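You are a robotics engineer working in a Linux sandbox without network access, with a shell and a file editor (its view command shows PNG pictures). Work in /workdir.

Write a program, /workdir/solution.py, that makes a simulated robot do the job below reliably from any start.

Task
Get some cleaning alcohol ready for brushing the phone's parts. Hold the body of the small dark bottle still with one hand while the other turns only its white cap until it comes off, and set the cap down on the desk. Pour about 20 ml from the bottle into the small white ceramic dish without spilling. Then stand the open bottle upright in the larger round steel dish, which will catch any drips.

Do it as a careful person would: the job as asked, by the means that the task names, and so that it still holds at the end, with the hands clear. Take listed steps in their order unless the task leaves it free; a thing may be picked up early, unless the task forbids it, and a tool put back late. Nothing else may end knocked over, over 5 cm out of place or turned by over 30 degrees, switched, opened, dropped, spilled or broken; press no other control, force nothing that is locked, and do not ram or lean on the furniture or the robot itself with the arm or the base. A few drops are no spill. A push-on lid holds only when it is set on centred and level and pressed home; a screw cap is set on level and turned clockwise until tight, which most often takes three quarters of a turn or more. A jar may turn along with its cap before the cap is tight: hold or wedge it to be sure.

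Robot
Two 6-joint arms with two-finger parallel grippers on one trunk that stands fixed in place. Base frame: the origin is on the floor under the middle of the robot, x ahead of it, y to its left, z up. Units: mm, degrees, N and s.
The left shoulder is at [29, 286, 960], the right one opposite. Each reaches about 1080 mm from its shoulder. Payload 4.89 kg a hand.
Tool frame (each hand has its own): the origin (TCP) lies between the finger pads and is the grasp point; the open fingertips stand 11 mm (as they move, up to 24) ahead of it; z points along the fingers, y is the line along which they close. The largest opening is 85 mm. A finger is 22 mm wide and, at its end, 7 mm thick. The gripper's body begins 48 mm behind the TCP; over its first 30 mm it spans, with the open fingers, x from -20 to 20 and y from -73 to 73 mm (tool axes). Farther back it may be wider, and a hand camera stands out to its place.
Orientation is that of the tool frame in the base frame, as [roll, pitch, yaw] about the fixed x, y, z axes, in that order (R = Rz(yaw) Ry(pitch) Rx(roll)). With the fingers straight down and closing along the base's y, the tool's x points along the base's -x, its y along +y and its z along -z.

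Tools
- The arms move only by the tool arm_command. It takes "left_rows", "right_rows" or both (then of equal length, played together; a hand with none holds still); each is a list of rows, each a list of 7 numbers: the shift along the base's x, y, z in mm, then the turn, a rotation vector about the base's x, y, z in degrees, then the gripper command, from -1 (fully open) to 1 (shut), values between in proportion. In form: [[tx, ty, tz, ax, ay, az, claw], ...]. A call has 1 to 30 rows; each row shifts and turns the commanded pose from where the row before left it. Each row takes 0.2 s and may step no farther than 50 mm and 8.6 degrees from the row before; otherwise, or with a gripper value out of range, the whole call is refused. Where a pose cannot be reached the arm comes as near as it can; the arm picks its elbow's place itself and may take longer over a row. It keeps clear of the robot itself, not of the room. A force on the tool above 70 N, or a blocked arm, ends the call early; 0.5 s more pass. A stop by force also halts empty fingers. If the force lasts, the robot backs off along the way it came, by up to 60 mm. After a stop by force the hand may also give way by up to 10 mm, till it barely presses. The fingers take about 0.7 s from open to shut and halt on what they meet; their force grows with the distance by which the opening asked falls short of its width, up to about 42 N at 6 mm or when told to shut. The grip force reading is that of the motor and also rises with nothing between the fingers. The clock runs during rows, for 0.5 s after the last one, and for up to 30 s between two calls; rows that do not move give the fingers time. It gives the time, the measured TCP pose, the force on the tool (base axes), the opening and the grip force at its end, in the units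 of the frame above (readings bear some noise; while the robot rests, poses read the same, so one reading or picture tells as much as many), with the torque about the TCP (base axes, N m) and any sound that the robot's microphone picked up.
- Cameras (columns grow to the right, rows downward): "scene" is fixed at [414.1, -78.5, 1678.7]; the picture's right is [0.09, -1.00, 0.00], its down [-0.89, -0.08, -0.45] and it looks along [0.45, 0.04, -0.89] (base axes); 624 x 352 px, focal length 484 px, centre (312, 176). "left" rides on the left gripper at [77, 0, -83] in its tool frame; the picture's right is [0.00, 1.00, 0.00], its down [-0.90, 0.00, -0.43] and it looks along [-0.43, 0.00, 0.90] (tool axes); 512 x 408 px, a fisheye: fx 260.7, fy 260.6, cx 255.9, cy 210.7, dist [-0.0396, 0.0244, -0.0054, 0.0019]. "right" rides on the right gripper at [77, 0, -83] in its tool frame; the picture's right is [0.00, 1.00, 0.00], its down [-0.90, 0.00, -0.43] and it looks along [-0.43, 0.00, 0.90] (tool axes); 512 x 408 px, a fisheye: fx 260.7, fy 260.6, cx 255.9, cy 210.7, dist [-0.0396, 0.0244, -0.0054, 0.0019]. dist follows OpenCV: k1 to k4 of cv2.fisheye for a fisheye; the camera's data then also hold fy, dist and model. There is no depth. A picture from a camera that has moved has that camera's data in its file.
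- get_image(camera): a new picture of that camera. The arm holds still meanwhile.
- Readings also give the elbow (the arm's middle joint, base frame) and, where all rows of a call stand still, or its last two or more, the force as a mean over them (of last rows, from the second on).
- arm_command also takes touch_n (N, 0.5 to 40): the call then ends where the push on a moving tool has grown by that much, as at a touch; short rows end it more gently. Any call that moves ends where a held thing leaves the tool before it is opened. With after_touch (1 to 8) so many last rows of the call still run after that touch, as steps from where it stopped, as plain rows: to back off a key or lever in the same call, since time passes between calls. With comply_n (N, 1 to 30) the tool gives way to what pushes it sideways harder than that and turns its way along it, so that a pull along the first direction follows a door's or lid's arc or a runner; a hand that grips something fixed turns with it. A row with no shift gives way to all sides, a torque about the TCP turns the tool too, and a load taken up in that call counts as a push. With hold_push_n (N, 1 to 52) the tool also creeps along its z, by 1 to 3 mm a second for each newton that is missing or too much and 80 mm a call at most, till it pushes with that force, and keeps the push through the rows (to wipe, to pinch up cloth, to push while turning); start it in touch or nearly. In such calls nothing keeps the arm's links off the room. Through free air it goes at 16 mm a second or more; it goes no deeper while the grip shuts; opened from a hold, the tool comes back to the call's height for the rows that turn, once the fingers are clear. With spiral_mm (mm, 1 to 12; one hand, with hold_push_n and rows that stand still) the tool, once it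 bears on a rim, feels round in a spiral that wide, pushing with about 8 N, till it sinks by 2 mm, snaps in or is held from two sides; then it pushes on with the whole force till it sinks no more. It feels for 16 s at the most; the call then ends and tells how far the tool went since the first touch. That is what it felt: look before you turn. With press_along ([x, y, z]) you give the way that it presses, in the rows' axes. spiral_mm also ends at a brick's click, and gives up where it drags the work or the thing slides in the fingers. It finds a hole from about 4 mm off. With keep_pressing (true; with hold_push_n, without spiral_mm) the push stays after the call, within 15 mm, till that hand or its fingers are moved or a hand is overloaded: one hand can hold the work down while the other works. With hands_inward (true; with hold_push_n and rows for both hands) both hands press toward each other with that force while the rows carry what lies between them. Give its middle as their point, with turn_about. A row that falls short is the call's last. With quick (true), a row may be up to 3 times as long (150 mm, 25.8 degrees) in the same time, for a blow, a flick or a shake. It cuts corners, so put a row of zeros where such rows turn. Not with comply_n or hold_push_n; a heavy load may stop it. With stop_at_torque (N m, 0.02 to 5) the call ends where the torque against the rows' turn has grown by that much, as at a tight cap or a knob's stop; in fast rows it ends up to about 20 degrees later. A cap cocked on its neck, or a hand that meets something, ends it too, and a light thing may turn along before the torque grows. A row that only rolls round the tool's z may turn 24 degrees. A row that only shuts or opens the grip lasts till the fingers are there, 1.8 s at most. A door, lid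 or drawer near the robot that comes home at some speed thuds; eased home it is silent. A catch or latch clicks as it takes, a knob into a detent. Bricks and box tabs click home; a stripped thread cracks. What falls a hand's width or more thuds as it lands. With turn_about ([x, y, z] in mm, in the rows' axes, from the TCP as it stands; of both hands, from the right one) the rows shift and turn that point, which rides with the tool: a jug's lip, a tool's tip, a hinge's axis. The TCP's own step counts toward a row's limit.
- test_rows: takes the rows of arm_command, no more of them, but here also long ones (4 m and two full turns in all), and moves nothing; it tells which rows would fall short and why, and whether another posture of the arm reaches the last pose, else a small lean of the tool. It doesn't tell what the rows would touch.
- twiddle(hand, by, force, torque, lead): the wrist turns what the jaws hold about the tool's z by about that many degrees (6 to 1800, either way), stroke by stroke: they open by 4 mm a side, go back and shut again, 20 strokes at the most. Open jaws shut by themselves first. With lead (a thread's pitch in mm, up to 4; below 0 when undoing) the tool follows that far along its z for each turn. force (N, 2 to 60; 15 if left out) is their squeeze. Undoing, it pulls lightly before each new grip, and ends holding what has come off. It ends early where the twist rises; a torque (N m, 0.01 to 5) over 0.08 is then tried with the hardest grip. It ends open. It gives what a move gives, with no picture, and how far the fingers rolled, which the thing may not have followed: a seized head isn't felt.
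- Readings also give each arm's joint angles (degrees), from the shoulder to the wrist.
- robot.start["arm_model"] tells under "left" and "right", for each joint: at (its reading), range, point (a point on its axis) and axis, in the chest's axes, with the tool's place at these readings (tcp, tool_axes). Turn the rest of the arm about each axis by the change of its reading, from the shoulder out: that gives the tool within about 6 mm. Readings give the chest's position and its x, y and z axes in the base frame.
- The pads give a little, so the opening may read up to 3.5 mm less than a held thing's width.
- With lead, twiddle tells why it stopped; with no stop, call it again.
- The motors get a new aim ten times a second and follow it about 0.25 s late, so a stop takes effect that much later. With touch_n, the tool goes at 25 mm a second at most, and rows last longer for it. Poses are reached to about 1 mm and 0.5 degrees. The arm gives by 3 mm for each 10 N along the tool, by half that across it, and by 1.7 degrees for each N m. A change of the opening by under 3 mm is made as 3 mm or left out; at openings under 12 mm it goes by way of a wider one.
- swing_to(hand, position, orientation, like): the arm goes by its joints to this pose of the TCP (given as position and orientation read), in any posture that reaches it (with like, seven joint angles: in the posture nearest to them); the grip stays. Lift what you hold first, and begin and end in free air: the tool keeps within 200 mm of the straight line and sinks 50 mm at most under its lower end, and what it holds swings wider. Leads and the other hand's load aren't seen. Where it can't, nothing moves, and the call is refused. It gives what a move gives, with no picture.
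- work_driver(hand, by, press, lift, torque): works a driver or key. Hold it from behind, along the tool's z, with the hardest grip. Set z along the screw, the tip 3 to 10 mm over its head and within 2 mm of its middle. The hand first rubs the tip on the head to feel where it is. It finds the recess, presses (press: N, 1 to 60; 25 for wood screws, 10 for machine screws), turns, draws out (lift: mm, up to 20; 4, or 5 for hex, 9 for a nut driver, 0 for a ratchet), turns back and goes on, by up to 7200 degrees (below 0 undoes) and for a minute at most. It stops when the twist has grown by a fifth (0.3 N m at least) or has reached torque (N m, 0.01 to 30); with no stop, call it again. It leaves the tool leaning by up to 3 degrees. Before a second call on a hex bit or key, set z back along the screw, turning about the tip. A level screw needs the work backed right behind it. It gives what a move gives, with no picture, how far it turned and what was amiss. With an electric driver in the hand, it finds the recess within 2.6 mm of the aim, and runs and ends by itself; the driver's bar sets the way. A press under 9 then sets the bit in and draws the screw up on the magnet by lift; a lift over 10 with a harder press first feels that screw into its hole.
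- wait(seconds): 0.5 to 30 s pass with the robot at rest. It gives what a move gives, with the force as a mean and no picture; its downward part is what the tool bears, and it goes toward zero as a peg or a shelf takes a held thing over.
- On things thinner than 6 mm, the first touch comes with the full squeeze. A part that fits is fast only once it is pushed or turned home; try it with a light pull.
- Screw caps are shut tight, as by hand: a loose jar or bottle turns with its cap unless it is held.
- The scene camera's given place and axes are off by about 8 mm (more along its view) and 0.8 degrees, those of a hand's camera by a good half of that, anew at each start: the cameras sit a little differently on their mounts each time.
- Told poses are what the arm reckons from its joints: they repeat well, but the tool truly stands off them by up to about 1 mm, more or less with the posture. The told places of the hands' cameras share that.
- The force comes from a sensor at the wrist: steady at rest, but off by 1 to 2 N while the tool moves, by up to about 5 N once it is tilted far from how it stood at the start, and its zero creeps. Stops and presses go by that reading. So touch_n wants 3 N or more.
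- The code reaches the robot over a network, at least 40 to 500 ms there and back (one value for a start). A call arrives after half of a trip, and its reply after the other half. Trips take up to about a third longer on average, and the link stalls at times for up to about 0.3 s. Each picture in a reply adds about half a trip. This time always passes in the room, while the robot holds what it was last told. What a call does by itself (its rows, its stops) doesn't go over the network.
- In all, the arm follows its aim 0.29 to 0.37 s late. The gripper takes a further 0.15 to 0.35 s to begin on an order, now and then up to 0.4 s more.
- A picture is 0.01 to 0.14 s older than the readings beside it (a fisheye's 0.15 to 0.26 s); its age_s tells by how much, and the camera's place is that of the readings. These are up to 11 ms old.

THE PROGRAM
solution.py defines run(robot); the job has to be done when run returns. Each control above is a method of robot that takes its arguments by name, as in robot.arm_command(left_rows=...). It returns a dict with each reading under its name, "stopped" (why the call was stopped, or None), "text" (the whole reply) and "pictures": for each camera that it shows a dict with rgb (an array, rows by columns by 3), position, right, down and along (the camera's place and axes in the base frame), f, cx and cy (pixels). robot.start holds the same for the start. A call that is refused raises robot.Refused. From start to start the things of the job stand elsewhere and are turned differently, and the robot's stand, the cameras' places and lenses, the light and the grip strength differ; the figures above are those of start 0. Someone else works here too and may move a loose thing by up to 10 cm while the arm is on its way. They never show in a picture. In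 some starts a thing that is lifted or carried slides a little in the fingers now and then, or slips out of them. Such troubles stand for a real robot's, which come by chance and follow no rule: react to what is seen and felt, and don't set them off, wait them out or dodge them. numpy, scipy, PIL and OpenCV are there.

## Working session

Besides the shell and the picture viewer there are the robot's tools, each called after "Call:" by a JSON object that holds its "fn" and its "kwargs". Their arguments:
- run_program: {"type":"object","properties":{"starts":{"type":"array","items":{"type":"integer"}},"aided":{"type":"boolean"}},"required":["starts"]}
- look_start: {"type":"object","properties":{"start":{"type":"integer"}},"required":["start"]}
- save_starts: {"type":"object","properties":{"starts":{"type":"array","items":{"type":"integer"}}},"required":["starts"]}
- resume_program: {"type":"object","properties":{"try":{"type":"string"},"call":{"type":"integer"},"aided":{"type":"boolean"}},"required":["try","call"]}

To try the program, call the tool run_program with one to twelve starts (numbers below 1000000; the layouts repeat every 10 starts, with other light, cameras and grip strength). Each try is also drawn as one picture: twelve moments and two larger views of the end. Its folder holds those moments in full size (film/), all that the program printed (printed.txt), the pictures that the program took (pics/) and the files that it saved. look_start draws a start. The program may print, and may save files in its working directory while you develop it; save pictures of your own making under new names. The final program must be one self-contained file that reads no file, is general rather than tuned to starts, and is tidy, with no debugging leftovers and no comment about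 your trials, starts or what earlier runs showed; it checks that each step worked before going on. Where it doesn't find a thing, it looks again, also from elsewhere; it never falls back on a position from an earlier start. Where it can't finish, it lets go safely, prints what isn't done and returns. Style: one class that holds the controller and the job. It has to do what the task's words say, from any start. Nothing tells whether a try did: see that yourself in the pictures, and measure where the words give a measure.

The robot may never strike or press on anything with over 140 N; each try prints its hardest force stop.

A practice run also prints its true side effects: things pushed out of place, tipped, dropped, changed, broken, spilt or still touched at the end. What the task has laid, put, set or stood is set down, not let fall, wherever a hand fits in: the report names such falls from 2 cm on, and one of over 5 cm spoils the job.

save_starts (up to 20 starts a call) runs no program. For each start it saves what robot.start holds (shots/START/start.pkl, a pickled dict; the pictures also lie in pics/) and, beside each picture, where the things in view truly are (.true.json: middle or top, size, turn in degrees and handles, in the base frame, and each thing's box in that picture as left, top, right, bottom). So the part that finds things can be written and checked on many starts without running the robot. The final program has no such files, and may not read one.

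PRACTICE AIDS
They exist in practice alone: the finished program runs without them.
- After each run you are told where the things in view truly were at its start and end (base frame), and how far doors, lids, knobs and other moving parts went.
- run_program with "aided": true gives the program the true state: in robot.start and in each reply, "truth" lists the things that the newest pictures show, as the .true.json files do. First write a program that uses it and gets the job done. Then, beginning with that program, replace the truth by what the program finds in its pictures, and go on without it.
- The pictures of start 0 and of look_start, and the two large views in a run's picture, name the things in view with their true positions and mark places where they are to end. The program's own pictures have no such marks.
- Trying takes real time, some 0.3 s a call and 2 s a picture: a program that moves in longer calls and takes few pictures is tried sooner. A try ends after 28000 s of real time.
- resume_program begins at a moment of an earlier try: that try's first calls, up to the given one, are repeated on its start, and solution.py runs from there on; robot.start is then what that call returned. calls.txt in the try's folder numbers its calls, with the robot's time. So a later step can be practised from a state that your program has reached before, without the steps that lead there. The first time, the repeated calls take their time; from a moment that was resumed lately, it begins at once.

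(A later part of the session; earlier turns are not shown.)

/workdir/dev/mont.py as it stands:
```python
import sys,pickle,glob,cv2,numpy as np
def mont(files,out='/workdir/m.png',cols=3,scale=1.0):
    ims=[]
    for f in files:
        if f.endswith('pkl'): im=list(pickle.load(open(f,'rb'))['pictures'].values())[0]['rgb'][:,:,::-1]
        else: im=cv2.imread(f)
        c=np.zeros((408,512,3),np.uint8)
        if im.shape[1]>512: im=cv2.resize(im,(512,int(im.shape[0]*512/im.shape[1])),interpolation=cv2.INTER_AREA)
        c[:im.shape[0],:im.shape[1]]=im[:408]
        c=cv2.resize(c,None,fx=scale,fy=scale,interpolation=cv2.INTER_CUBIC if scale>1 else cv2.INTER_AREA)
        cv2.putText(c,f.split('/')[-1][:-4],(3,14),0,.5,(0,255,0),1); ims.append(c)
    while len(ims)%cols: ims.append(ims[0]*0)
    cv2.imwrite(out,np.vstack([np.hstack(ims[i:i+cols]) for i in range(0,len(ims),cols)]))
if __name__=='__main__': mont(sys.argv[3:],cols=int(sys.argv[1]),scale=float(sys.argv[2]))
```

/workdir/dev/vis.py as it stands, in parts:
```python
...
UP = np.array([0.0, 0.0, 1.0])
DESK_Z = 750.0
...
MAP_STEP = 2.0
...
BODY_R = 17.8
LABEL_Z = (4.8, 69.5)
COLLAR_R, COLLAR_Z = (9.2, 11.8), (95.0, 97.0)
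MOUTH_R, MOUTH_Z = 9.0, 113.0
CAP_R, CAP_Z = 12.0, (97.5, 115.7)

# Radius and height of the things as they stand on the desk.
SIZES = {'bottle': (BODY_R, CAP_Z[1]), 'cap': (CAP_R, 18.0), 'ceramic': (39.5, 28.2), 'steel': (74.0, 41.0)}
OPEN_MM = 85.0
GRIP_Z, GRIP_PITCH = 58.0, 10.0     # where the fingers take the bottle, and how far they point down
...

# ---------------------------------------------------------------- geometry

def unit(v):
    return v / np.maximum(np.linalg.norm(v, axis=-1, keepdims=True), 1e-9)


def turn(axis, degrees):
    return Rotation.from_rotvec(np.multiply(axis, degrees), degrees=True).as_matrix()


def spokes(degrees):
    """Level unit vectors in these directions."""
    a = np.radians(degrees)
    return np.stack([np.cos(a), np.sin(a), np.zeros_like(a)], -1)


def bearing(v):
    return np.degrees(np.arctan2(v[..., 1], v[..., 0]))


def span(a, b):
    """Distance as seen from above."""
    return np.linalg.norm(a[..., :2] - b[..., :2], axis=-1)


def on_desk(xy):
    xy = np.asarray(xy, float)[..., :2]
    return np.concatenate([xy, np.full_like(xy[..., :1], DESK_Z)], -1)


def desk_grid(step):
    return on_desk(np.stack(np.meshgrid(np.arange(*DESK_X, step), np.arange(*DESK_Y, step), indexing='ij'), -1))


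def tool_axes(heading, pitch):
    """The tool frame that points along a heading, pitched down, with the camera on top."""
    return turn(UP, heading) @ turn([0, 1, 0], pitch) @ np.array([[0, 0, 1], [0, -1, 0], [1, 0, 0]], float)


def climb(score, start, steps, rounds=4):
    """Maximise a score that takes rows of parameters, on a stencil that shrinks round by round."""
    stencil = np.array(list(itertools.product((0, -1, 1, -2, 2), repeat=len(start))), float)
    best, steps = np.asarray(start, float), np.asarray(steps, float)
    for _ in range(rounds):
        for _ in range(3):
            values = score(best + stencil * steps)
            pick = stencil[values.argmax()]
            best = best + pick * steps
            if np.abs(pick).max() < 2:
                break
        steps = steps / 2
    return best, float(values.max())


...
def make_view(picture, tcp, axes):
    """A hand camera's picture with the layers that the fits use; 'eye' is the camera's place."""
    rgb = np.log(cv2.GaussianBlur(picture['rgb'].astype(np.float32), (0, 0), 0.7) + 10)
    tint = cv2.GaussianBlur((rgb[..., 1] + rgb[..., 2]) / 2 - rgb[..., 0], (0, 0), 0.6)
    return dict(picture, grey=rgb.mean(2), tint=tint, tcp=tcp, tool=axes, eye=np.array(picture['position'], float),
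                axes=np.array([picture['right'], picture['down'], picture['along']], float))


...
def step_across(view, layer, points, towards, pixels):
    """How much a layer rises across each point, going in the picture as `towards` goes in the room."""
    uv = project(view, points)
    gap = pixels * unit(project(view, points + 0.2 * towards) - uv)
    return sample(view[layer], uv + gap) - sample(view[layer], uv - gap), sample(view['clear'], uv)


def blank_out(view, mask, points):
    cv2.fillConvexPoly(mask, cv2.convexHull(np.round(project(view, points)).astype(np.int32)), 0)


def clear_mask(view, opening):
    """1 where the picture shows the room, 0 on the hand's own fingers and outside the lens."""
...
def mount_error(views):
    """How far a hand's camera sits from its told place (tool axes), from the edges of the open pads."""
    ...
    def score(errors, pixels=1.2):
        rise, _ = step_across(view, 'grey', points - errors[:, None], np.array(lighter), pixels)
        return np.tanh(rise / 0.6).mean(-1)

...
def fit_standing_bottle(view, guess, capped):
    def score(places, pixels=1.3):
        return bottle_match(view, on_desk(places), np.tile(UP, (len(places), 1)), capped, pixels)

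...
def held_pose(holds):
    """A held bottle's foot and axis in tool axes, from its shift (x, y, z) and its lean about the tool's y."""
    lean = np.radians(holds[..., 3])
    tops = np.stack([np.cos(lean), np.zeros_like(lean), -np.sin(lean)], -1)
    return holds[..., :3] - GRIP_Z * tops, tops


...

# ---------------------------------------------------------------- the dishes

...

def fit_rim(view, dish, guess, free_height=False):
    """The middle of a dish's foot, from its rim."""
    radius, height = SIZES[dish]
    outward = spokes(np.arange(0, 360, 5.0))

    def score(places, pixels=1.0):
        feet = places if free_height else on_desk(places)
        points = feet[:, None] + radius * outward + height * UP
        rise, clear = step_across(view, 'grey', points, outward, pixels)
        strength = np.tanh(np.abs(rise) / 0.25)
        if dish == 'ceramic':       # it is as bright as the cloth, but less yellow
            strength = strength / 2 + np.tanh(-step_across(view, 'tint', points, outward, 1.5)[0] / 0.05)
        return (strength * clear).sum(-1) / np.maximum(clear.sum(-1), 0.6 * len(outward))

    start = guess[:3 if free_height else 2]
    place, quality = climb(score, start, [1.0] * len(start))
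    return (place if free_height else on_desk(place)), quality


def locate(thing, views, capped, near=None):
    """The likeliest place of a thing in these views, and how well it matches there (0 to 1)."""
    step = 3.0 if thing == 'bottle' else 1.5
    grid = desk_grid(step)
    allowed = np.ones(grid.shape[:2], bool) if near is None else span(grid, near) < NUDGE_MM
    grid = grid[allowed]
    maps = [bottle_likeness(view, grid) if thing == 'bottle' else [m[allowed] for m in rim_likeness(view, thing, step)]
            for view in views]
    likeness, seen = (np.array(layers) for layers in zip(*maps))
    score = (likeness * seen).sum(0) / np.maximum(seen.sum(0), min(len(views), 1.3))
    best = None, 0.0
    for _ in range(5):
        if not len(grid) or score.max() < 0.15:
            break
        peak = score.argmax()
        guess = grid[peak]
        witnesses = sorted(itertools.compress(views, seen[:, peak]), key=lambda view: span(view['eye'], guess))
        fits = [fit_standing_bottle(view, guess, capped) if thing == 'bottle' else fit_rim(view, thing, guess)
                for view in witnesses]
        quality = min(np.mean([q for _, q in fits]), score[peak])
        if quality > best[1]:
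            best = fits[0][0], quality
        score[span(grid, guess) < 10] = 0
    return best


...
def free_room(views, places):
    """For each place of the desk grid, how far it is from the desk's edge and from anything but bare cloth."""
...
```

```bash
cd /workdir/dev; python3 - <<'E'
s=open('vis.py').read()
s=s.replace('''# ---------------------------------------------------------------- the dishes''','''def liquid_level(view, foot, top):
    """The height at which the liquid's surface crosses the bottle's axis, and how strong its edge is.

    The camera looks in over the label, and the liquid tints the far wall blue.
    """
    away = foot - view['eye']
    far = unit(away - (away @ top) * top)
    a = np.radians(np.linspace(-60, 60, 41))[:, None]
    wall = INNER_R * (far * np.cos(a) + np.cross(top, far) * np.sin(a))
    levels = np.arange(4, 64, 0.2)
    heights = levels[:, None] - wall[:, 2] / top[2]
    points = foot + wall + heights[..., None] * top
    sight = view['eye'] - points
    crossing = wall + sight * ((LABEL_Z[1] - heights) / (sight @ top))[..., None]
    crossing -= (crossing @ top)[..., None] * top
    seen = (np.linalg.norm(crossing, axis=-1) < INNER_R - 1) & (heights > 4) & (heights < 60)
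    rise, _ = step_across(view, 'tint', points, -top, 2.0)
    edge = (rise * seen).sum(1) / np.maximum(seen.sum(1), 12)
    return float(levels[edge.argmax()]), float(edge.max())


# ---------------------------------------------------------------- the dishes''')
s=s.replace("MOUTH_R, MOUTH_Z = 9.0, 113.0\n","MOUTH_R, MOUTH_Z = 9.0, 113.0\nINNER_R = 16.3\n")
open('vis.py','w').write(s)
E
cat > job.py <<'E'


# ---------------------------------------------------------------- the job

class Job:
    """The right hand holds and pours from the side; the left hand takes the cap off from above.

    Where the bottle or the steel dish stands beyond the right arm, the left hand carries the bottle that part.
    """

    def __init__(self, robot):
        self.robot = robot
        self.now = dict(robot.start)
        self.aim = {hand: self.pose(hand) for hand in HANDS}
        self.claw = {hand: -1.0 for hand in HANDS}
        self.posture = {hand: 'top' for hand in HANDS}
        chest, axes = np.array(self.now['chest position']), np.array(self.now['chest axes'])
        self.base = {hand: chest + self.now['arm_model'][hand]['point'][0] @ axes for hand in HANDS}
        self.pad_views = {hand: [] for hand in HANDS}
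        self.mount = {hand: np.zeros(3) for hand in HANDS}
        self.place = {}             # where the things stand on the desk
        self.room = None
        self.holder = None          # the hand that has the bottle
        self.hold = None            # how the bottle sits in it
        self.capped = True
        self.cap_in_hand = False
        self.full_level = None
        self.poured = 0.0

    def run(self):
        steps = [('finding the bottle and the dishes', self.survey),
                 ('taking the cap off and setting it down', self.open_bottle),
                 ('pouring 20 ml into the ceramic dish', self.pour),
                 ('standing the bottle in the steel dish', self.stow)]
        for i, (name, step) in enumerate(steps):
            if not self.attempt(name, step):
                print('Not done:', '; '.join(name for name, _ in steps[i:]))
                return
        print(f'Done: about {self.poured:.0f} ml poured.')

    def attempt(self, name, step):
        for _ in range(ATTEMPTS):
            try:
                step()
                return True
            except (RuntimeError, self.robot.Refused) as trouble:
                print(f'Trouble in {name}: {trouble}')
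                self.let_go()
        return False

    def let_go(self):
        """Set down whatever is held and draw both hands back."""
        for action in (self.clear_left_hand, self.put_bottle_aside, *[lambda h=h: self.park(h) for h in HANDS]):
            try:
                action()
            except (RuntimeError, self.robot.Refused) as trouble:
                print(f'Trouble in letting go: {trouble}')

    # ------------------------------------------------------------ moving

    def pose(self, hand):
        return (np.array(self.now[hand + '_position'], float),
                Rotation.from_euler('xyz', self.now[hand + '_orientation'], degrees=True).as_matrix())

    def call(self, control, **arguments):
        """Run a control, keep its readings, and return why it was stopped, if it was."""
        self.now.update(getattr(self.robot, control)(**arguments))
        for hand in HANDS:
            (position, axes), (aim, aim_axes) = self.pose(hand), self.aim[hand]
            if np.linalg.norm(position - aim) > 2 or np.linalg.norm(rotation_between(axes, aim_axes)) > 1.5:
                self.aim[hand] = position, axes
        return self.now['stopped']

    def follow(self, hand, poses, step=30.0, twist=6.0, **options):
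        """Go through these tool poses, by at most step mm and twist degrees a row."""
        rows = []
        for position, axes in poses:
            start, start_axes = rows[-1][1] if rows else self.aim[hand]
            shift, spin = position - start, rotation_between(start_axes, axes)
            count = int(np.ceil(max(np.linalg.norm(shift) / step, np.linalg.norm(spin) / twist, 1)))
            row = [*map(float, shift / count), *map(float, spin / count), self.claw[hand]]
            rows += [(row, (start + shift * k / count, turn(spin, k / count) @ start_axes))
                     for k in range(1, count + 1)]
        for i in range(0, len(rows), 30):
            batch = rows[i:i + 30]
            self.aim[hand] = batch[-1][1]
            stopped = self.call('arm_command', **{hand + '_rows': [row for row, _ in batch]}, **options)
            if stopped:
                self.aim[hand] = self.pose(hand)
                return stopped
        return None

    def move(self, hand, *poses, **pace):
        """Follow poses through free air, and make sure that the hand got there."""
        stopped = self.follow(hand, poses, **pace)
        if stopped:
            raise RuntimeError(f'the {hand} hand was stopped: {stopped}')
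        if np.linalg.norm(self.pose(hand)[0] - poses[-1][0]) > 8:
            raise RuntimeError(f'the {hand} hand does not reach {np.round(poses[-1][0])}')

    def travel(self, hand, position, axes):
        """Go up, across and down, clear of everything on the desk."""
        start, start_axes = self.aim[hand]
        height = max(CLEAR_Z, min(start[2], position[2]))
        self.move(hand, (np.append(start[:2], max(height, start[2])), start_axes),
                  (np.append(position[:2], max(height, position[2])), axes), (position, axes), step=45, twist=8)

    def park(self, hand, posture=None):
        """Draw a hand back beside the desk, and change the arm's posture there if one is given."""
        def rest(posture):
            return np.array([590.0, -400 * SIDE[hand], 1020]), REST_AXES[posture]

        if span(self.aim[hand][0], rest('top')[0]) > 20 or posture not in (None, self.posture[hand]):
            self.travel(hand, *rest(self.posture[hand]))
        if posture not in (None, self.posture[hand]):
            position, axes = rest(posture)
            stopped = self.call('swing_to', hand=hand, position=position.tolist(), like=JOINTS[posture],
                                orientation=Rotation.from_matrix(axes).as_euler('xyz', degrees=True).tolist())
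            if stopped:
                raise RuntimeError(f'the {hand} arm was stopped: {stopped}')
            self.posture[hand] = posture

    def grip(self, hand, opening):
        self.claw[hand] = 1 - 2 * opening / OPEN_MM
        self.call('arm_command', **{hand + '_rows': [[0, 0, 0, 0, 0, 0, self.claw[hand]]] * 3})

    def holds(self, hand, radius):
        return -5 < self.now[hand + '_opening'] - 2 * radius < 2.5

    def lower(self, hand, gap):
        """Lower the hand until what it holds touches down, which it should after gap mm."""
        start, axes = self.aim[hand]
        stopped = self.follow(hand, [(start - (gap + 9) * UP, axes)], step=3, touch_n=4)
        sunk = start[2] - self.pose(hand)[0][2]
        if not stopped or sunk < gap - 4:
            self.move(hand, (start, axes), step=10)
            raise RuntimeError(f'the {hand} hand found no level place to set down on')

    # ------------------------------------------------------------ looking

    def look(self, hand):
        self.call('wait', seconds=0.5)
        view = make_view(self.robot.get_image(camera=hand)['pictures'][hand], *self.pose(hand))
        opening = self.now[hand + '_opening']
        if opening > OPEN_MM - 1 and len(self.pad_views[hand]) < 4:
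            self.pad_views[hand].append(dict(view))
            error, quality = mount_error(self.pad_views[hand])
            if quality > 0.45:
                self.mount[hand] = error
        view['eye'] = view['eye'] + view['tool'] @ self.mount[hand]
        view['clear'] = clear_mask(view, opening)
        return view

    def survey(self, things=('bottle', 'ceramic', 'steel')):
        """Look the desk over with the right hand's camera, from more places while something is missing."""
        self.park('left')
        if self.posture['right'] != 'side':
            self.park('right', 'side')
        views = []
        for position, heading, pitch in OUTLOOKS:
            self.travel('right', np.array(position, float), tool_axes(heading, pitch))
            views.append(self.look('right'))
            if len(views) >= 2:
                found = {thing: locate(thing, views, self.capped) for thing in things}
                missing = [thing for thing in things if found[thing][1] < SURE[thing]]
                if not missing:
                    self.place.update({thing: place for thing, (place, _) in found.items()})
                    self.room = free_room(views, self.place)
                    return
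        raise RuntimeError('not found: ' + ', '.join(missing))

    def refind(self, thing, view):
        """Update a thing's place from a view. Returns how far it has moved, or None if it is not seen."""
        place, quality = locate(thing, [view], self.capped, self.place[thing])
        if place is None:
            return None
        moved = span(place, self.place[thing])
        if quality < SURE[thing] * (0.7 if moved < 15 else 1.1):
            return None
        self.place[thing] = place
        return moved

    def check_hold(self):
        """See how the bottle sits in the fingers; the view comes back with the bottle masked out."""
        if not self.holds(self.holder, BODY_R):
            raise RuntimeError('the bottle has slipped from the grip')
        view = self.look(self.holder)
        hold, quality = fit_held_bottle(view, self.hold, self.capped)
        if quality > 0.3:
            self.hold = hold
        foot, top = self.bottle_pose()
        ring = spokes(np.arange(0, 360, 30.0)) @ view['tool'][:, [1, 2, 0]].T
        for low, high, radius in ((0, 85, BODY_R + 1), (85, CAP_Z[1] + 1, CAP_R + 1)):
            blank_out(view, view['clear'], np.vstack([foot + z * top + radius * ring for z in (low, high)]))
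        return view

    def check_grip(self):
        view = self.check_hold()
        if np.any(np.abs(self.hold - HOLD) > HOLD_LEEWAY):
            raise RuntimeError('the bottle has slid too far in the fingers')
        return view

    # ------------------------------------------------------------ planning

    def heading(self, hand, foot):
        return bearing(foot - self.base[hand])

    def reaches(self, hand, foot):
        return span(foot, self.base[hand]) < SIDE_REACH

    def free_spot(self, near, thing, suits):
        """The bare place nearest to `near` that has room for a thing and the hand round it, and that suits."""
        grid = desk_grid(MAP_STEP)
        good = (self.room > SIZES[thing][0] + 12) & suits(grid)
        for other, place in self.place.items():
            if other != thing:
                good &= span(grid, place) > SIZES[other][0] + (50 if other == 'steel' else 42)
        if not good.any():
            raise RuntimeError(f'there is no free place for the {thing}')
        return grid[good][span(grid[good], near).argmin()]

    # ------------------------------------------------------------ handling the bottle

    def bottle_pose(self):
        position, axes = self.pose(self.holder)
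        foot, top = held_pose(self.hold)
        return position + axes @ foot, axes @ top

    def holding(self, foot, heading, tipped=np.eye(3)):
        """The tool pose that has the held bottle's foot here, upright or tipped by a rotation."""
        axes = tipped @ tool_axes(heading, self.hold[3])
        return foot - axes @ held_pose(self.hold)[0], axes

    def take_bottle(self, hand):
        """Get the bottle into this hand, by way of the other one if need be."""
        other = OTHER[hand]
        if self.holder is None and not self.reaches(hand, self.place['bottle']):
            self.grasp(other)
        if self.holder == other:
            self.carry(self.free_spot(self.bottle_pose()[0], 'bottle', lambda grid: np.all(
                [span(grid, base) < SIDE_REACH - 30 for base in self.base.values()], 0)))
            self.stand_bottle()
        if self.holder is None:
            self.grasp(hand)

    def grasp(self, hand):
        """Close in on the standing bottle, looking at it anew at each stage, and take it by its body."""
        self.park(OTHER[hand])
        if self.posture[hand] != 'side':
            self.park(hand, 'side')
        self.grip(hand, OPEN_MM)
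        self.hold = HOLD.copy()
        stage = 0
        for _ in range(12):
            foot = self.place['bottle']
            if not self.reaches(hand, foot):
                raise RuntimeError(f'the bottle stands beyond the {hand} arm')
            if stage == 0:
                heading = self.heading(hand, foot)
            back, rise, leeway = APPROACH[stage]
            pose = self.holding(foot - back * spokes(heading) + rise * UP, heading)
            self.move(hand, pose, step=18) if stage else self.travel(hand, *pose)
            moved = self.refind('bottle', self.look(hand))
            if moved is None or moved > 25:
                self.back_away(hand, 140 - back)
                if moved is None:
                    self.park(hand)
                    self.survey(['bottle'])
                    self.park(OTHER[hand])
                stage = 0
            elif moved < leeway:
                stage += 1
                if stage == len(APPROACH):
                    break
        else:
            raise RuntimeError('could not close in on the bottle')
        self.grip(hand, 0)
        self.holder = hand
        self.check_grip()
        del self.place['bottle']

    def back_away(self, hand, distance):
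        position, axes = self.aim[hand]
        self.move(hand, (position - distance * axes[:, 2] + 0.15 * distance * UP, axes), step=20)

    def carry(self, goal, watch=None):
        """Carry the bottle upright to above a place, in legs, checking the grip and the dishes after each."""
        hand = self.holder
        for _ in range(20):
            foot, _ = self.bottle_pose()
            target = goal() if callable(goal) else goal
            left = span(foot, target)
            end = on_desk(foot + (target - foot) * min(1, LEG_MM / max(left, 1)))
            way = np.linspace(on_desk(foot), end, 12)
            height = CARRY_Z
            for thing, place in self.place.items():
                if span(way, place).min() < SIZES[thing][0] + BODY_R + 20:
                    height = max(height, SIZES[thing][1] + CARRY_Z)
            lift = max(height, foot[2] - DESK_Z)
            self.move(hand, self.holding(way[0] + lift * UP, bearing(self.aim[hand][1][:, 2])),
                      self.holding(end + lift * UP, self.heading(hand, end)),
                      self.holding(end + height * UP, self.heading(hand, end)), step=16, twist=3)
            view = self.check_grip()
            moved = {dish: self.refind(dish, view) for dish in ('ceramic', 'steel')}
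            if left <= LEG_MM and (watch is None or (moved[watch] or 0) < 6):
                return moved.get(watch) is not None
        raise RuntimeError('could not bring the bottle to its place')

    def stand_bottle(self):
        """Set the bottle down where it is, let go of it and draw back."""
        hand = self.holder
        foot, _ = self.bottle_pose()
        heading = bearing(self.aim[hand][1][:, 2])
        if foot[2] > DESK_Z + 1.5:
            self.move(hand, self.holding(on_desk(foot) + 9 * UP, heading), step=10, twist=3)
            self.check_hold()
            self.move(hand, self.holding(on_desk(foot) + 7 * UP, heading), step=5, twist=2)
            self.lower(hand, 7)
        self.release_bottle()

    def release_bottle(self):
        hand = self.holder
        self.place['bottle'] = on_desk(self.bottle_pose()[0])
        self.grip(hand, 45)
        self.grip(hand, OPEN_MM)
        self.holder = None
        self.back_away(hand, 110)

    def put_bottle_aside(self):
        """After trouble: stand the bottle on the nearest bare place, or just open a hand that has lost it."""
        hand = self.holder
        if hand is None:
            return
        if not self.holds(hand, BODY_R):
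            return self.release_bottle()
        foot, top = self.bottle_pose()
        if top[2] < 0.97 or foot[2] > DESK_Z + 3:
            spot = self.free_spot(foot, 'bottle', lambda grid: span(grid, self.base[hand]) < SIDE_REACH - 20)
            heading = self.heading(hand, spot)
            lift = max(foot[2] - DESK_Z, CARRY_Z) * UP
            self.move(hand, self.holding(on_desk(foot) + lift, heading), self.holding(spot + lift, heading), step=16)
            self.check_hold()
        self.stand_bottle()

    # ------------------------------------------------------------ the cap

    def open_bottle(self):
        if self.capped:
            self.take_bottle('right')
            self.offer_cap()
            self.unscrew()
        if self.cap_in_hand:
            self.lay_cap()
        if 'cap' not in self.place:
            raise RuntimeError('the cap was dropped')
        self.park('left')

    def offer_cap(self):
        """If the left hand cannot come straight down on the cap, lift the bottle and lean it that way."""
        base = self.base['left']
        foot = on_desk(self.bottle_pose()[0])
        if span(foot, base) < TOP_REACH:
            return
        if span(foot, base) > LEAN_REACH:
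            foot = self.free_spot(foot, 'bottle', lambda grid: span(grid, base) < LEAN_REACH - 5)
            self.carry(foot)
        lean = np.degrees(np.arcsin((span(foot, base) - TOP_REACH + 15) / WRIST_Z))
        tipped = turn(np.cross(UP, unit(on_desk(base) - foot)), lean)
        heading = self.heading('right', foot)
        self.move('right', self.holding(foot + 15 * UP, heading), self.holding(foot + 15 * UP, heading, tipped),
                  step=8, twist=3)

    def unscrew(self):
        if self.posture['left'] != 'top':
            self.park('left', 'top')
        self.grip('left', 44)
        for _ in range(3):
            self.check_grip()
            foot, top = self.bottle_pose()
            axes = turn(unit(np.cross(UP, top)), np.degrees(np.arccos(top[2]))) @ tool_axes(CAP_HEADING, 90)
            above = foot + (CAP_GRIP_Z + 40) * top
            self.travel('left', above, axes)
            self.move('left', (foot + CAP_GRIP_Z * top, axes), step=10)
            stopped = self.call('twiddle', hand='left', by=-900, force=30, torque=1.0, lead=-3)
            position, axes = self.aim['left'] = self.pose('left')
            has_cap = self.holds('left', CAP_R) and 'come off' in (stopped or '')
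            self.claw['left'] = 1.0 if has_cap else 1 - 2 * 44 / OPEN_MM
            if not has_cap:
                self.grip('left', 44)
            self.move('left', (position + 35 * top, axes), step=7)
            if has_cap:
                self.capped, self.cap_in_hand = False, True
                return
        raise RuntimeError('the cap does not come off')

    def lay_cap(self):
        """Set the cap down on bare desk, beside the bottle's way to the steel dish."""
        foot = on_desk(self.bottle_pose()[0])
        hand = foot - np.linspace(0, 240, 9)[:, None] * spokes(bearing(self.aim['right'][1][:, 2]))

        def suits(grid):
            clear = np.min([span(grid, point) for point in hand], 0) > 125
            return clear & (span(grid, self.base['left']) < TOP_REACH + 10)

        spot = self.free_spot(foot, 'cap', suits)
        axes = tool_axes(CAP_HEADING, 90)
        resting = spot + (CAP_GRIP_Z - CAP_Z[0]) * UP
        self.move('left', (np.append(spot[:2], self.aim['left'][0][2]), axes), (resting + 10 * UP, axes), twist=8)
        if not self.holds('left', CAP_R):
            self.cap_in_hand = False
            raise RuntimeError('the cap has slipped from the grip')
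        self.lower('left', 10)
        self.grip('left', 40)
        self.cap_in_hand, self.place['cap'] = False, spot
        self.move('left', (resting + 60 * UP, axes), step=15)

    def clear_left_hand(self):
        if self.cap_in_hand:
            self.lay_cap()
        if self.posture['left'] == 'top':
            self.park('left')

    # ------------------------------------------------------------ pouring

    def pour_way(self):
        """The heading of the hand, and the level direction in which the bottle's mouth tips."""
        heading = self.heading('right', self.place['ceramic'])
        return heading, spokes(heading - POUR_ASIDE)

    def tipping(self, tilt):
        """The tool pose that tips the bottle by this angle with its lip over the ceramic dish."""
        heading, way = self.pour_way()
        tipped = turn(np.cross(UP, way), tilt)
        sin, cos = np.sin(np.radians(tilt)), np.cos(np.radians(tilt))
        short = max(LIP_SHORT, POUR_START - MOUTH_R - MOUTH_Z * sin)
        height = max(LIP_Z, CARRY_Z + MOUTH_Z * cos + (BODY_R - MOUTH_R) * sin)
        lip = self.place['ceramic'] - short * way + height * UP
        return self.holding(lip - tipped @ (MOUTH_Z * UP + MOUTH_R * way), heading, tipped)

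    def tip(self, tilt, twist=4.0):
        start = np.degrees(np.arccos(min(self.bottle_pose()[1][2], 1)))
        angles = np.linspace(start, tilt, 2 + int(abs(tilt - start) / 8))[1:]
        self.move('right', *map(self.tipping, angles), step=15, twist=twist)

    def go_to_pour(self):
        self.take_bottle('right')
        self.carry(lambda: self.place['ceramic'] - POUR_START * self.pour_way()[1], 'ceramic')

    def pour(self):
        self.go_to_pour()

    # ------------------------------------------------------------ the steel dish

    def stow_spot(self, hand):
        """A little short of the dish's middle, so that the rim stays clear of the gripper's body."""
        return self.place['steel'] - STOW_SHORT * spokes(self.heading(hand, self.place['steel']))

    def stow(self):
        hand = 'right' if self.reaches('right', self.stow_spot('right')) else 'left'
        self.take_bottle(hand)
        if not self.carry(lambda: self.stow_spot(hand), 'steel'):
            raise RuntimeError('the steel dish is not seen')
        self.stand_bottle()
        view = self.look(hand)
        self.park(hand)


def run(robot):
    Job(robot).run()
E
python3 - <<'E'
s=open('vis.py').read()
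s=s.replace('''

# ---------------------------------------------------------------- geometry
''','''
# The arms.
HANDS = ('left', 'right')
OTHER = {'left': 'right', 'right': 'left'}
SIDE = {'left': -1, 'right': 1}
JOINTS = {'side': [0, 10, 0, 100, 0, -90, 0], 'top': [10, 10, 0, 90, 100, 90, 10]}
SIDE_REACH = 1025.0                 # from the arm's first axis, for a grasp from the side
TOP_REACH, LEAN_REACH = 868.0, 945.0    # the same from above, on an upright and on a leaning bottle
WRIST_Z = 366.0                     # from the bottle's foot to the wrist of the hand on its cap
CLEAR_Z = DESK_Z + 175
OUTLOOKS = (((600, -300, 980), 0, 35), ((620, -30, 980), 20, 35), ((700, 110, 990), 35, 40),
            ((720, -200, 960), -10, 45), ((700, -400, 990), 0, 40), ((760, -40, 1000), 15, 55))

# The job.
ATTEMPTS = 5
SURE = {'bottle': 0.5, 'ceramic': 0.33, 'steel': 0.35}
HOLD = np.array([0.0, 0.0, -2.0, GRIP_PITCH])
HOLD_LEEWAY = np.array([9.0, 4.0, 9.0, 8.0])
APPROACH = ((125, 55, 25), (50, 9, 10), (0, 0, 3))      # how far back and up the hand stops, and the leeway there
CARRY_Z, LEG_MM = 14.0, 90.0
CAP_GRIP_Z, CAP_HEADING = 123.0, 150.0
POUR_ASIDE, POUR_START = 52.0, 85.0
LIP_SHORT, LIP_Z = 12.0, 49.0
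STOW_SHORT = 15.0


# ---------------------------------------------------------------- geometry
''')
s=s.replace('''def spokes(''','''def rotation_between(start, end):
    return Rotation.from_matrix(end @ start.T).as_rotvec(degrees=True)


def spokes(''')
s=s.replace('''def climb(''','''REST_AXES = {'side': tool_axes(0, 35), 'top': tool_axes(180, 90)}


def climb(''')
open('vis.py','w').write(s)
E
cat > wrap.py <<'E'


# ================= DEV WRAPPER =================
import pickle as _pk, sys as _sys, traceback as _tb
np.set_printoptions(precision=1, suppress=True, linewidth=200)
_log = None
def L(*a):
    print(*a, file=_log); _log.flush()
_loc, _fh = locate, fit_held_bottle
def locate(thing, views, capped, near=None):
    r = _loc(thing, views, capped, near); T = Dev.me.true(thing)
    L('   locate', thing, len(views), r[0] if r[0] is None else r[0][:2], f'{r[1]:.2f}', '' if T is None or r[0] is None else f'err {(r[0]-T)[:2]}')
    return r
def fit_held_bottle(view, hold, capped):
    r = _fh(view, hold, capped); t = Dev.me.truth.get('alcohol bottle'); f, top = held_pose(r[0])
    L('   held', r[0], f'{r[1]:.2f}', f"tilt {np.degrees(np.arccos(min(1,(view['tool']@top)[2]))):.1f}", '' if not t else f"err {view['tcp']+view['tool']@(f+56.5*top)-t['centre']} true tilt {t.get('tilt')}")
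    return r
class Dev(Job):
    def __init__(s, robot):
        Dev.me = s; s.truth = {}; s.n = 0; s.tag = ''; s.calls = 0; s.up(robot.start)
        class R:
            Refused = robot.Refused; start = robot.start
            def __getattr__(_, k):
                def f(**a):
                    s.calls += 1; r = getattr(robot, k)(**a); s.up(r); s.last = r; return r
                return f
        super().__init__(R())
    def up(s, r):
        for t in r.get('truth') or []: s.truth[t['name']] = t
    def true(s, thing):
        t = s.truth.get({'bottle': 'alcohol bottle', 'ceramic': 'small wash dish', 'steel': 'steel parts dish', 'cap': 'bottle cap'}[thing])
        return None if t is None else on_desk(t['centre'])
    def call(s, control, **a):
        r = super().call(control, **a)
        if control != 'wait' or r:
            h = a.get('hand') or ('left' if 'left_rows' in a else 'right'); n = s.now
            L(f"#{s.calls} t{n['time']:.0f} {_sys._getframe(2).f_code.co_name}/{_sys._getframe(3).f_code.co_name} {control[:5]} {h[0]}", np.array(n[h+'_position']), np.array(n[h+'_orientation']), 'F', np.array(n[h+'_force']), 'o', n[h+'_opening'], n[h+'_grip_force'], 'q', np.round(n[h+'_joint angles']).astype(int), r or '', n.get('sound') or n.get('sounds') or '')
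            if r or control == 'twiddle': L('      TEXT', ' '.join(x for x in n['text'].split('\n') if not x.startswith(('left_', 'right_', 'time', 'chest')))[:500])
        return r
    def look(s, hand):
        v = super().look(hand); s.n += 1; tag = s.tag or _sys._getframe(2).f_code.co_name
        keep = {k: x for k, x in v.items() if k not in ('grey', 'tint', 'clear')}
        _pk.dump(dict(view=keep, pictures={hand: keep}, hand=hand, opening=s.now[hand+'_opening'], truth=dict(s.truth), place=dict(s.place), hold=s.hold, holder=s.holder, capped=s.capped, mount=s.mount[hand], time=s.now['time'], calls=s.calls), open(f'v{s.n:03d}_{hand[0]}_{tag}.pkl', 'wb'))
        L(f' look v{s.n:03d} {hand} {tag} mount', s.mount[hand]); return v
    def let_go(s):
        L('LET GO', _tb.format_exc(limit=-3)); super().let_go()
def run(robot):
    global _log
    _log = open('log.txt', 'w'); Dev(robot).run()
E
cat > x1.py <<'E'
def _pour(s):
    s.go_to_pour()
    def gauge(tag, angles):
        for a in angles:
            s.tip(a); s.call('wait', seconds=1.5); s.tag = f'{tag}_at{a}'; v = s.check_hold(); s.refind('ceramic', v); L('LEVEL', tag, a, liquid_level(v, *s.bottle_pose()))
    gauge('0', (0, 25, 40, 50, 65))
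    for th in (82, 85, 88, 91, 100):
        s.tip(th - 6); s.tip(th, .5); s.call('wait', seconds=3); s.tag = f'{th}_flow'; s.check_hold(); s.call('wait', seconds=6); s.tag = f'{th}_late'; s.check_hold()
        L('TILT', th, np.degrees(np.arccos(s.bottle_pose()[1][2])))
        gauge(str(th), (65, 50, 40, 25, 0))
    s.tag = ''
Dev.pour = _pour
E
cat > build.sh <<'E'
#!/bin/bash
# build.sh [wrap.py xN.py ...]  -> ../solution.py
cd /workdir/dev; cat vis.py job.py "$@" > ../solution.py; python3 -m py_compile ../solution.py && echo built
E
chmod +x build.sh; ./build.sh wrap.py x1.py
```

```text
built
```

Call:
{"fn": "run_program", "kwargs": {"starts": [30,35,37], "aided": true}}

```text
start 30: the program crashed; ended at 11 s after 6 calls; force stops 0; side effects: none; picture: runs/008_start30/film.png
truly, at the start (base frame, mm): alcohol bottle middle [841.0, -53.0, 806.0], turned 113.0 degrees; small wash dish middle [782.0, -264.0, 765.0], turned -15.0 degrees; steel parts dish middle [825.0, 181.0, 771.0], turned 18.0 degrees; bottle cap middle [841.0, -53.0, 857.0], turned 113.0 degrees; old phone battery middle [970.0, 200.0, 753.0], turned -16.0 degrees; black board cover middle [954.0, 130.0, 752.0], turned 159.0 degrees; speaker module middle [971.0, 165.0, 757.0], turned 26.0 degrees
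truly, at the end (base frame, mm): alcohol bottle middle [841.0, -53.0, 806.0], turned 113.0 degrees; small wash dish middle [782.0, -264.0, 765.0], turned -15.0 degrees; steel parts dish middle [825.0, 181.0, 771.0], turned 18.0 degrees; bottle cap middle [841.0, -53.0, 857.0], turned 113.0 degrees; metal spudger middle [981.0, -280.0, 754.0], turned -158.0 degrees; curved tweezers middle [971.0, -330.0, 758.0], turned 138.0 degrees; curved tweezers leg middle [980.0, -329.0, 756.0], turned to -0.0 degrees (shut 0.0, open 6.0)
truly, parts that move: curved tweezers leg turns from 0 (shut) to 6 (open) degrees: -0 at the start, -0 to -0 on the way, -0 at the end
Traceback (most recent call last):
  File "solution.py", line 915, in run
    _log = open('log.txt', 'w'); Dev(robot).run()
                                 ~~~~~~~~~~~~~~^^
  File "solution.py", line 433, in run
    if not self.attempt(name, step):
           ~~~~~~~~~~~~^^^^^^^^^^^^
  File "solution.py", line 441, in attempt
    step()
    ~~~~^^
  File "solution.py", line 559, in survey
    views.append(self.look('right'))
                 ~~~~~~~~~^^^^^^^^^
  File "solution.py", line 907, in look
    v = super().look(hand); s.n += 1; tag = s.tag or _sys._getframe(2).f_code.co_name
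  File "solution.py", line 544, in look
    error, quality = mount_error(self.pad_views[hand])
                     ~~~~~~~~~~~^^^^^^^^^^^^^^^^^^^^^^
  File "solution.py", line 189, in mount_error
    return climb(score, rough[score(rough, 2.0).argmax()], [0.6] * 3)
                              ~~~~~^^^^^^^^^^^^
  File "solution.py", line 185, in score
    rise, _ = step_across(view, 'grey', points - errors[:, None], np.array(lighter), pixels)
              ~~~~~~~~~~~^^^^^^^^^^^^^^^^^^^^^^^^^^^^^^^^^^^^^^^^^^^^^^^^^^^^^^^^^^^^^^^^^^^
  File "solution.py", line 151, in step_across
    return sample(view[layer], uv + gap) - sample(view[layer], uv - gap), sample(view['clear'], uv)
                                                                                 ~~~~^^^^^^^^^
KeyError: 'clear'

start 35: the program crashed; ended at 13 s after 6 calls; force stops 0; side effects: none; picture: runs/008_start35/film.png
truly, at the start (base frame, mm): alcohol bottle middle [820.0, 22.0, 806.0], turned -78.0 degrees; small wash dish middle [751.0, -277.0, 765.0], turned 71.0 degrees; steel parts dish middle [776.0, 228.0, 771.0], turned 84.0 degrees; bottle cap middle [820.0, 22.0, 857.0], turned -78.0 degrees
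truly, at the end (base frame, mm): alcohol bottle middle [820.0, 22.0, 806.0], turned -78.0 degrees; small wash dish middle [751.0, -277.0, 765.0], turned 71.0 degrees; steel parts dish middle [776.0, 228.0, 771.0], turned 84.0 degrees; metal spudger middle [931.0, -330.0, 754.0], turned -158.0 degrees; curved tweezers middle [922.0, -380.0, 758.0], turned 138.0 degrees; curved tweezers leg middle [931.0, -379.0, 756.0], turned to -0.0 degrees (shut 0.0, open 6.0); blue double brush middle [938.0, -302.0, 759.0], turned -63.0 degrees; bottle cap middle [820.0, 22.0, 857.0], turned -78.0 degrees; opened phone middle [912.0, -157.0, 753.0], turned -82.0 degrees; customer phone middle [810.0, 660.0, 754.0], turned -78.0 degrees
truly, parts that move: curved tweezers leg turns from 0 (shut) to 6 (open) degrees: -0 at the start, -0 to -0 on the way, -0 at the end; charger switch slides from 0 (shut) to 14 (open) mm: 0 at the start, 0 to 0 on the way, 0 at the end
Traceback (most recent call last):
  File "solution.py", line 915, in run
    _log = open('log.txt', 'w'); Dev(robot).run()
                                 ~~~~~~~~~~~~~~^^
  File "solution.py", line 433, in run
    if not self.attempt(name, step):
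           ~~~~~~~~~~~~^^^^^^^^^^^^
  File "solution.py", line 441, in attempt
    step()
    ~~~~^^
  File "solution.py", line 559, in survey
    views.append(self.look('right'))
                 ~~~~~~~~~^^^^^^^^^
  File "solution.py", line 907, in look
    v = super().look(hand); s.n += 1; tag = s.tag or _sys._getframe(2).f_code.co_name
  File "solution.py", line 544, in look
    error, quality = mount_error(self.pad_views[hand])
                     ~~~~~~~~~~~^^^^^^^^^^^^^^^^^^^^^^
  File "solution.py", line 189, in mount_error
    return climb(score, rough[score(rough, 2.0).argmax()], [0.6] * 3)
                              ~~~~~^^^^^^^^^^^^
  File "solution.py", line 185, in score
    rise, _ = step_across(view, 'grey', points - errors[:, None], np.array(lighter), pixels)
              ~~~~~~~~~~~^^^^^^^^^^^^^^^^^^^^^^^^^^^^^^^^^^^^^^^^^^^^^^^^^^^^^^^^^^^^^^^^^^^
  File "solution.py", line 151, in step_across
    return sample(view[layer], uv + gap) - sample(view[layer], uv - gap), sample(view['clear'], uv)
                                                                                 ~~~~^^^^^^^^^
KeyError: 'clear'

start 37: the program crashed; ended at 13 s after 6 calls; force stops 0; side effects: none; picture: runs/008_start37/film.png
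truly, at the start (base frame, mm): alcohol bottle middle [902.0, 218.0, 806.0], turned 113.0 degrees; small wash dish middle [882.0, -239.0, 765.0], turned 100.0 degrees; steel parts dish middle [866.0, 340.0, 771.0], turned 82.0 degrees; bottle cap middle [902.0, 218.0, 857.0], turned 113.0 degrees
truly, at the end (base frame, mm): alcohol bottle middle [902.0, 218.0, 806.0], turned 113.0 degrees; small wash dish middle [882.0, -239.0, 765.0], turned 100.0 degrees; steel parts dish middle [866.0, 340.0, 771.0], turned 82.0 degrees; bottle cap middle [902.0, 218.0, 857.0], turned 113.0 degrees
Traceback (most recent call last):
  File "solution.py", line 915, in run
    _log = open('log.txt', 'w'); Dev(robot).run()
                                 ~~~~~~~~~~~~~~^^
  File "solution.py", line 433, in run
    if not self.attempt(name, step):
           ~~~~~~~~~~~~^^^^^^^^^^^^
  File "solution.py", line 441, in attempt
    step()
    ~~~~^^
  File "solution.py", line 559, in survey
    views.append(self.look('right'))
                 ~~~~~~~~~^^^^^^^^^
  File "solution.py", line 907, in look
    v = super().look(hand); s.n += 1; tag = s.tag or _sys._getframe(2).f_code.co_name
  File "solution.py", line 544, in look
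    error, quality = mount_error(self.pad_views[hand])
                     ~~~~~~~~~~~^^^^^^^^^^^^^^^^^^^^^^
  File "solution.py", line 189, in mount_error
    return climb(score, rough[score(rough, 2.0).argmax()], [0.6] * 3)
                              ~~~~~^^^^^^^^^^^^
  File "solution.py", line 185, in score
    rise, _ = step_across(view, 'grey', points - errors[:, None], np.array(lighter), pixels)
              ~~~~~~~~~~~^^^^^^^^^^^^^^^^^^^^^^^^^^^^^^^^^^^^^^^^^^^^^^^^^^^^^^^^^^^^^^^^^^^
  File "solution.py", line 151, in step_across
    return sample(view[layer], uv + gap) - sample(view[layer], uv - gap), sample(view['clear'], uv)
                                                                                 ~~~~^^^^^^^^^
KeyError: 'clear'
```

```bash
cd /workdir/dev; python3 - <<'E'
s=open('vis.py').read()
s=s.replace("""    return dict(picture, grey=rgb.mean(2), tint=tint, tcp=tcp, tool=axes, eye=np.array(picture['position'], float),
                axes=np.array([picture['right'], picture['down'], picture['along']], float))""","""    return dict(picture, grey=rgb.mean(2), tint=tint, clear=np.ones_like(tint), tcp=tcp, tool=axes,
                eye=np.array(picture['position'], float),
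                axes=np.array([picture['right'], picture['down'], picture['along']], float))""")
open('vis.py','w').write(s)
s=open('wrap.py').read()
s=s.replace("    _log = open('log.txt', 'w'); Dev(robot).run()","""    _log = open('log.txt', 'w')
    try: Dev(robot).run()
    except Exception: print('CRASH', _tb.format_exc(limit=-2))""")
open('wrap.py','w').write(s)
E
./build.sh wrap.py x1.py
```

```text
built
```

Call:
{"fn": "run_program", "kwargs": {"starts": [30], "aided": true}}

```text
start 30: the program ran to its end; ended at 465 s after 359 calls; force stops 0; side effects: none; picture: runs/009_start30/film.png
truly, at the start (base frame, mm): alcohol bottle middle [841.0, -53.0, 806.0], turned 113.0 degrees; small wash dish middle [782.0, -264.0, 765.0], turned -15.0 degrees; steel parts dish middle [825.0, 181.0, 771.0], turned 18.0 degrees; bottle cap middle [841.0, -53.0, 857.0], turned 113.0 degrees; old phone battery middle [970.0, 200.0, 753.0], turned -16.0 degrees; black board cover middle [954.0, 130.0, 752.0], turned 159.0 degrees; speaker module middle [971.0, 165.0, 757.0], turned 26.0 degrees
truly, at the end (base frame, mm): alcohol bottle middle [841.0, -53.0, 806.0], turned 113.0 degrees; small wash dish middle [782.0, -264.0, 765.0], turned -15.0 degrees; steel parts dish middle [825.0, 181.0, 771.0], turned 18.0 degrees
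truly, parts that move: curved tweezers leg turns from 0 (shut) to 6 (open) degrees: -0 at the start, -0 to -0 on the way, -0 at the end; long volume key slides from 0 (shut) to 1 (open) mm: -0 at the start, -0 to -0 on the way, -0 at the end; screwdriver swivel turns from 0 (shut) to 360 (open) degrees: 0 at the start, 0 to 0 on the way, 0 at the end; phone power key slides from 0 (shut) to 1 (open) mm: -0 at the start, -0 to -0 on the way, -0 at the end
Trouble in taking the cap off and setting it down: could not close in on the bottle
Trouble in taking the cap off and setting it down: could not close in on the bottle
Trouble in taking the cap off and setting it down: could not close in on the bottle
Trouble in taking the cap off and setting it down: could not close in on the bottle
Trouble in taking the cap off and setting it down: could not close in on the bottle
Not done: taking the cap off and setting it down; pouring 20 ml into the ceramic dish; standing the bottle in the steel dish
```

```bash
cd /workdir; grep -v '^#' runs/009_start30/log.txt | head -24 | cut -c1-200; cd dev; python3 mont.py 3 1 ../runs/009_start30/v00[3-5]*.pkl
```

```text
 look v001 right attempt mount [-1.  -1.5  0. ]
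 look v002 right attempt mount [-1.1 -1.4  0.7]
   locate bottle 2 [842.6 -52.1] 0.76 err [1.6 0.9]
   locate ceramic 2 [ 781.6 -262. ] 0.63 err [-0.4  2. ]
   locate steel 2 [827.2 184.2] 0.59 err [2.2 3.2]
 look v003 right take_bottle mount [-1.2 -1.7  0.6]
   locate bottle 1 [841.6 -51.8] 0.68 err [0.6 1.2]
 look v004 right take_bottle mount [-0.8 -1.4  0.3]
   locate bottle 1 [841.6 -52.8] 0.73 err [0.6 0.2]
 look v005 right take_bottle mount [-0.8 -1.4  0.3]
   locate bottle 1 [862.6 -51.4] 0.20 err [21.6  1.6]
 look v006 right grasp mount [-0.8 -1.4  0.3]
 look v007 right grasp mount [-0.8 -1.4  0.3]
   locate bottle 2 [842.8 -52. ] 0.75 err [1.8 1. ]
 look v008 right take_bottle mount [-0.8 -1.4  0.3]
   locate bottle 1 [842.5 -52.1] 0.72 err [1.5 0.9]
 look v009 right take_bottle mount [-0.8 -1.4  0.3]
   locate bottle 1 [841.8 -52.9] 0.70 err [0.8 0.1]
 look v010 right take_bottle mount [-0.8 -1.4  0.3]
   locate bottle 1 [862.  -50.5] 0.22 err [21.   2.5]
 look v011 right grasp mount [-0.8 -1.4  0.3]
 look v012 right grasp mount [-0.8 -1.4  0.3]
   locate bottle 2 [843.  -51.9] 0.76 err [2.  1.1]
 look v013 right take_bottle mount [-0.8 -1.4  0.3]
```

View /workdir/m.png

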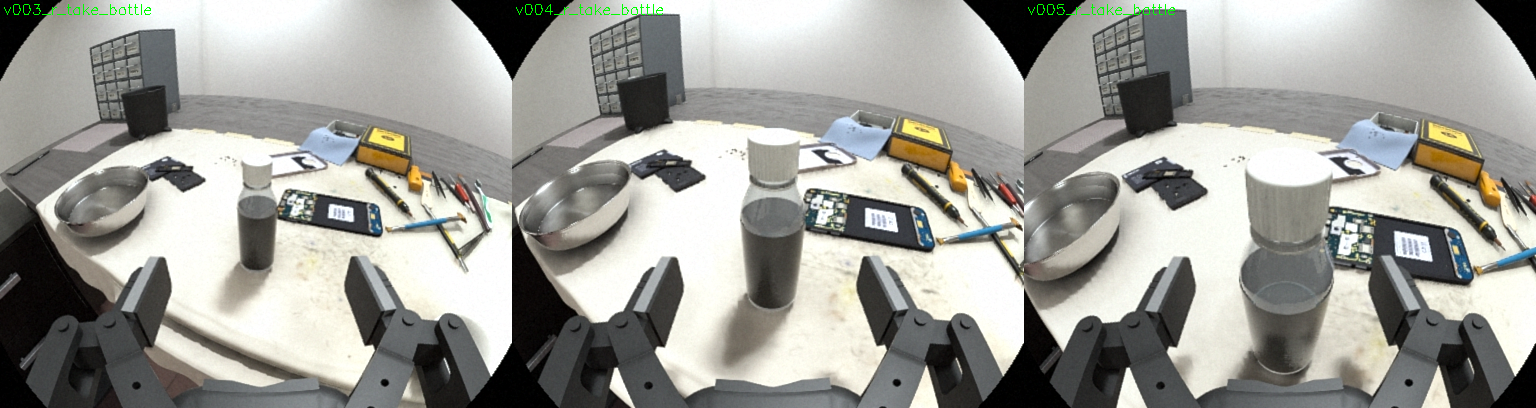

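```bash
cd /workdir/dev; python3 - <<'E'
s=open('vis.py').read()
s=s.replace('''def locate(''','''def fit_thing(thing, view, guess, capped):
    return fit_standing_bottle(view, guess, capped) if thing == 'bottle' else fit_rim(view, thing, guess)


def locate(''')
s=s.replace("""        fits = [fit_standing_bottle(view, guess, capped) if thing == 'bottle' else fit_rim(view, thing, guess)
                for view in witnesses]""","""        fits = [fit_thing(thing, view, guess, capped) for view in witnesses]""")
s=s.replace("""    start = guess[:3 if free_height else 2]
    place, quality = climb(score, start, [1.0] * len(start))
    return (place if free_height else on_desk(place)), quality""","""    rough, _ = climb(lambda places: score(places, 2.0), guess[:2], [2, 2], 1)
    place, quality = climb(score, rough, [1, 1])
    return on_desk(place), quality""").replace("def fit_rim(view, dish, guess, free_height=False):","def fit_rim(view, dish, guess):").replace("""        feet = places if free_height else on_desk(places)
        points = feet[:, None] + radius""","""        points = on_desk(places)[:, None] + radius""")
open('vis.py','w').write(s)
s=open('job.py').read()
s=s.replace("""        place, quality = locate(thing, [view], self.capped, self.place[thing])
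        if place is None:
            return None
        moved = span(place, self.place[thing])
        if quality < SURE[thing] * (0.7 if moved < 15 else 1.1):
            return None
        self.place[thing] = place
        return moved
""","""        place, quality = fit_thing(thing, view, self.place[thing], self.capped)
        if quality < SURE[thing] + 0.1:
            place, quality = locate(thing, [view], self.capped, self.place[thing])
            if quality < SURE[thing]:
                return None
        moved = span(place, self.place[thing])
        self.place[thing] = place
        return moved
""")
open('job.py','w').write(s)
s=open('vis.py').read()
s=s.replace("SURE = {'bottle': 0.5, 'ceramic': 0.33, 'steel': 0.35}","SURE = {'bottle': 0.42, 'ceramic': 0.33, 'steel': 0.35}")
open('vis.py','w').write(s)
s=open('wrap.py').read()
s=s.replace("class Dev(Job):","""_ft = fit_thing
def fit_thing(thing, view, guess, capped):
    r = _ft(thing, view, guess, capped); T = Dev.me.true(thing)
    if _sys._getframe(1).f_code.co_name not in ('locate', '<listcomp>'): L('   fit', thing, r[0][:2], f'{r[1]:.2f}', '' if T is None else f'err {(r[0]-T)[:2]}')
    return r
ATTEMPTS = 3
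class Dev(Job):""")
open('wrap.py','w').write(s)
E
./build.sh wrap.py x1.py
```

```text
built
```

Call:
{"fn": "run_program", "kwargs": {"starts": [30], "aided": true}}

```text
start 30: the program ran to its end; ended at 145 s after 77 calls; force stops 0; side effects: alcohol bottle is still touched; picture: runs/010_start30/film.png
truly, at the start (base frame, mm): alcohol bottle middle [841.0, -53.0, 806.0], turned 113.0 degrees; small wash dish middle [782.0, -264.0, 765.0], turned -15.0 degrees; steel parts dish middle [825.0, 181.0, 771.0], turned 18.0 degrees; bottle cap middle [841.0, -53.0, 857.0], turned 113.0 degrees; old phone battery middle [970.0, 200.0, 753.0], turned -16.0 degrees; black board cover middle [954.0, 130.0, 752.0], turned 159.0 degrees; speaker module middle [971.0, 165.0, 757.0], turned 26.0 degrees
truly, at the end (base frame, mm): alcohol bottle middle [584.0, -399.0, 1019.0], turned 77.0 degrees; small wash dish middle [782.0, -264.0, 765.0], turned -15.0 degrees; steel parts dish middle [825.0, 181.0, 771.0], turned 18.0 degrees; new phone battery middle [850.0, -650.0, 753.0], turned -78.0 degrees
truly, parts that move: curved tweezers leg turns from 0 (shut) to 6 (open) degrees: -0 at the start, -0 to -0 on the way, -0 at the end; screwdriver swivel turns from 0 (shut) to 360 (open) degrees: 0 at the start, 0 to 0 on the way, 0 at the end; long volume key slides from 0 (shut) to 1 (open) mm: -0 at the start, -0 to -0 on the way, -0 at the end; phone power key slides from 0 (shut) to 1 (open) mm: -0 at the start, -0 to -0 on the way, -0 at the end; charger switch slides from 0 (shut) to 14 (open) mm: 0 at the start, 0 to 0 on the way, 0 at the end; straight tweezers leg turns from 0 (shut) to 8 (open) degrees: -0 at the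 start, -0 to -0 on the way, -0 at the end
Trouble in pouring 20 ml into the ceramic dish: the bottle has slid too far in the fingers
Trouble in letting go: the right hand found no level place to set down on
Trouble in pouring 20 ml into the ceramic dish: the bottle has slid too far in the fingers
Trouble in letting go: the right hand found no level place to set down on
Trouble in pouring 20 ml into the ceramic dish: the bottle has slid too far in the fingers
Trouble in letting go: the right hand found no level place to set down on
Not done: pouring 20 ml into the ceramic dish; standing the bottle in the steel dish
```

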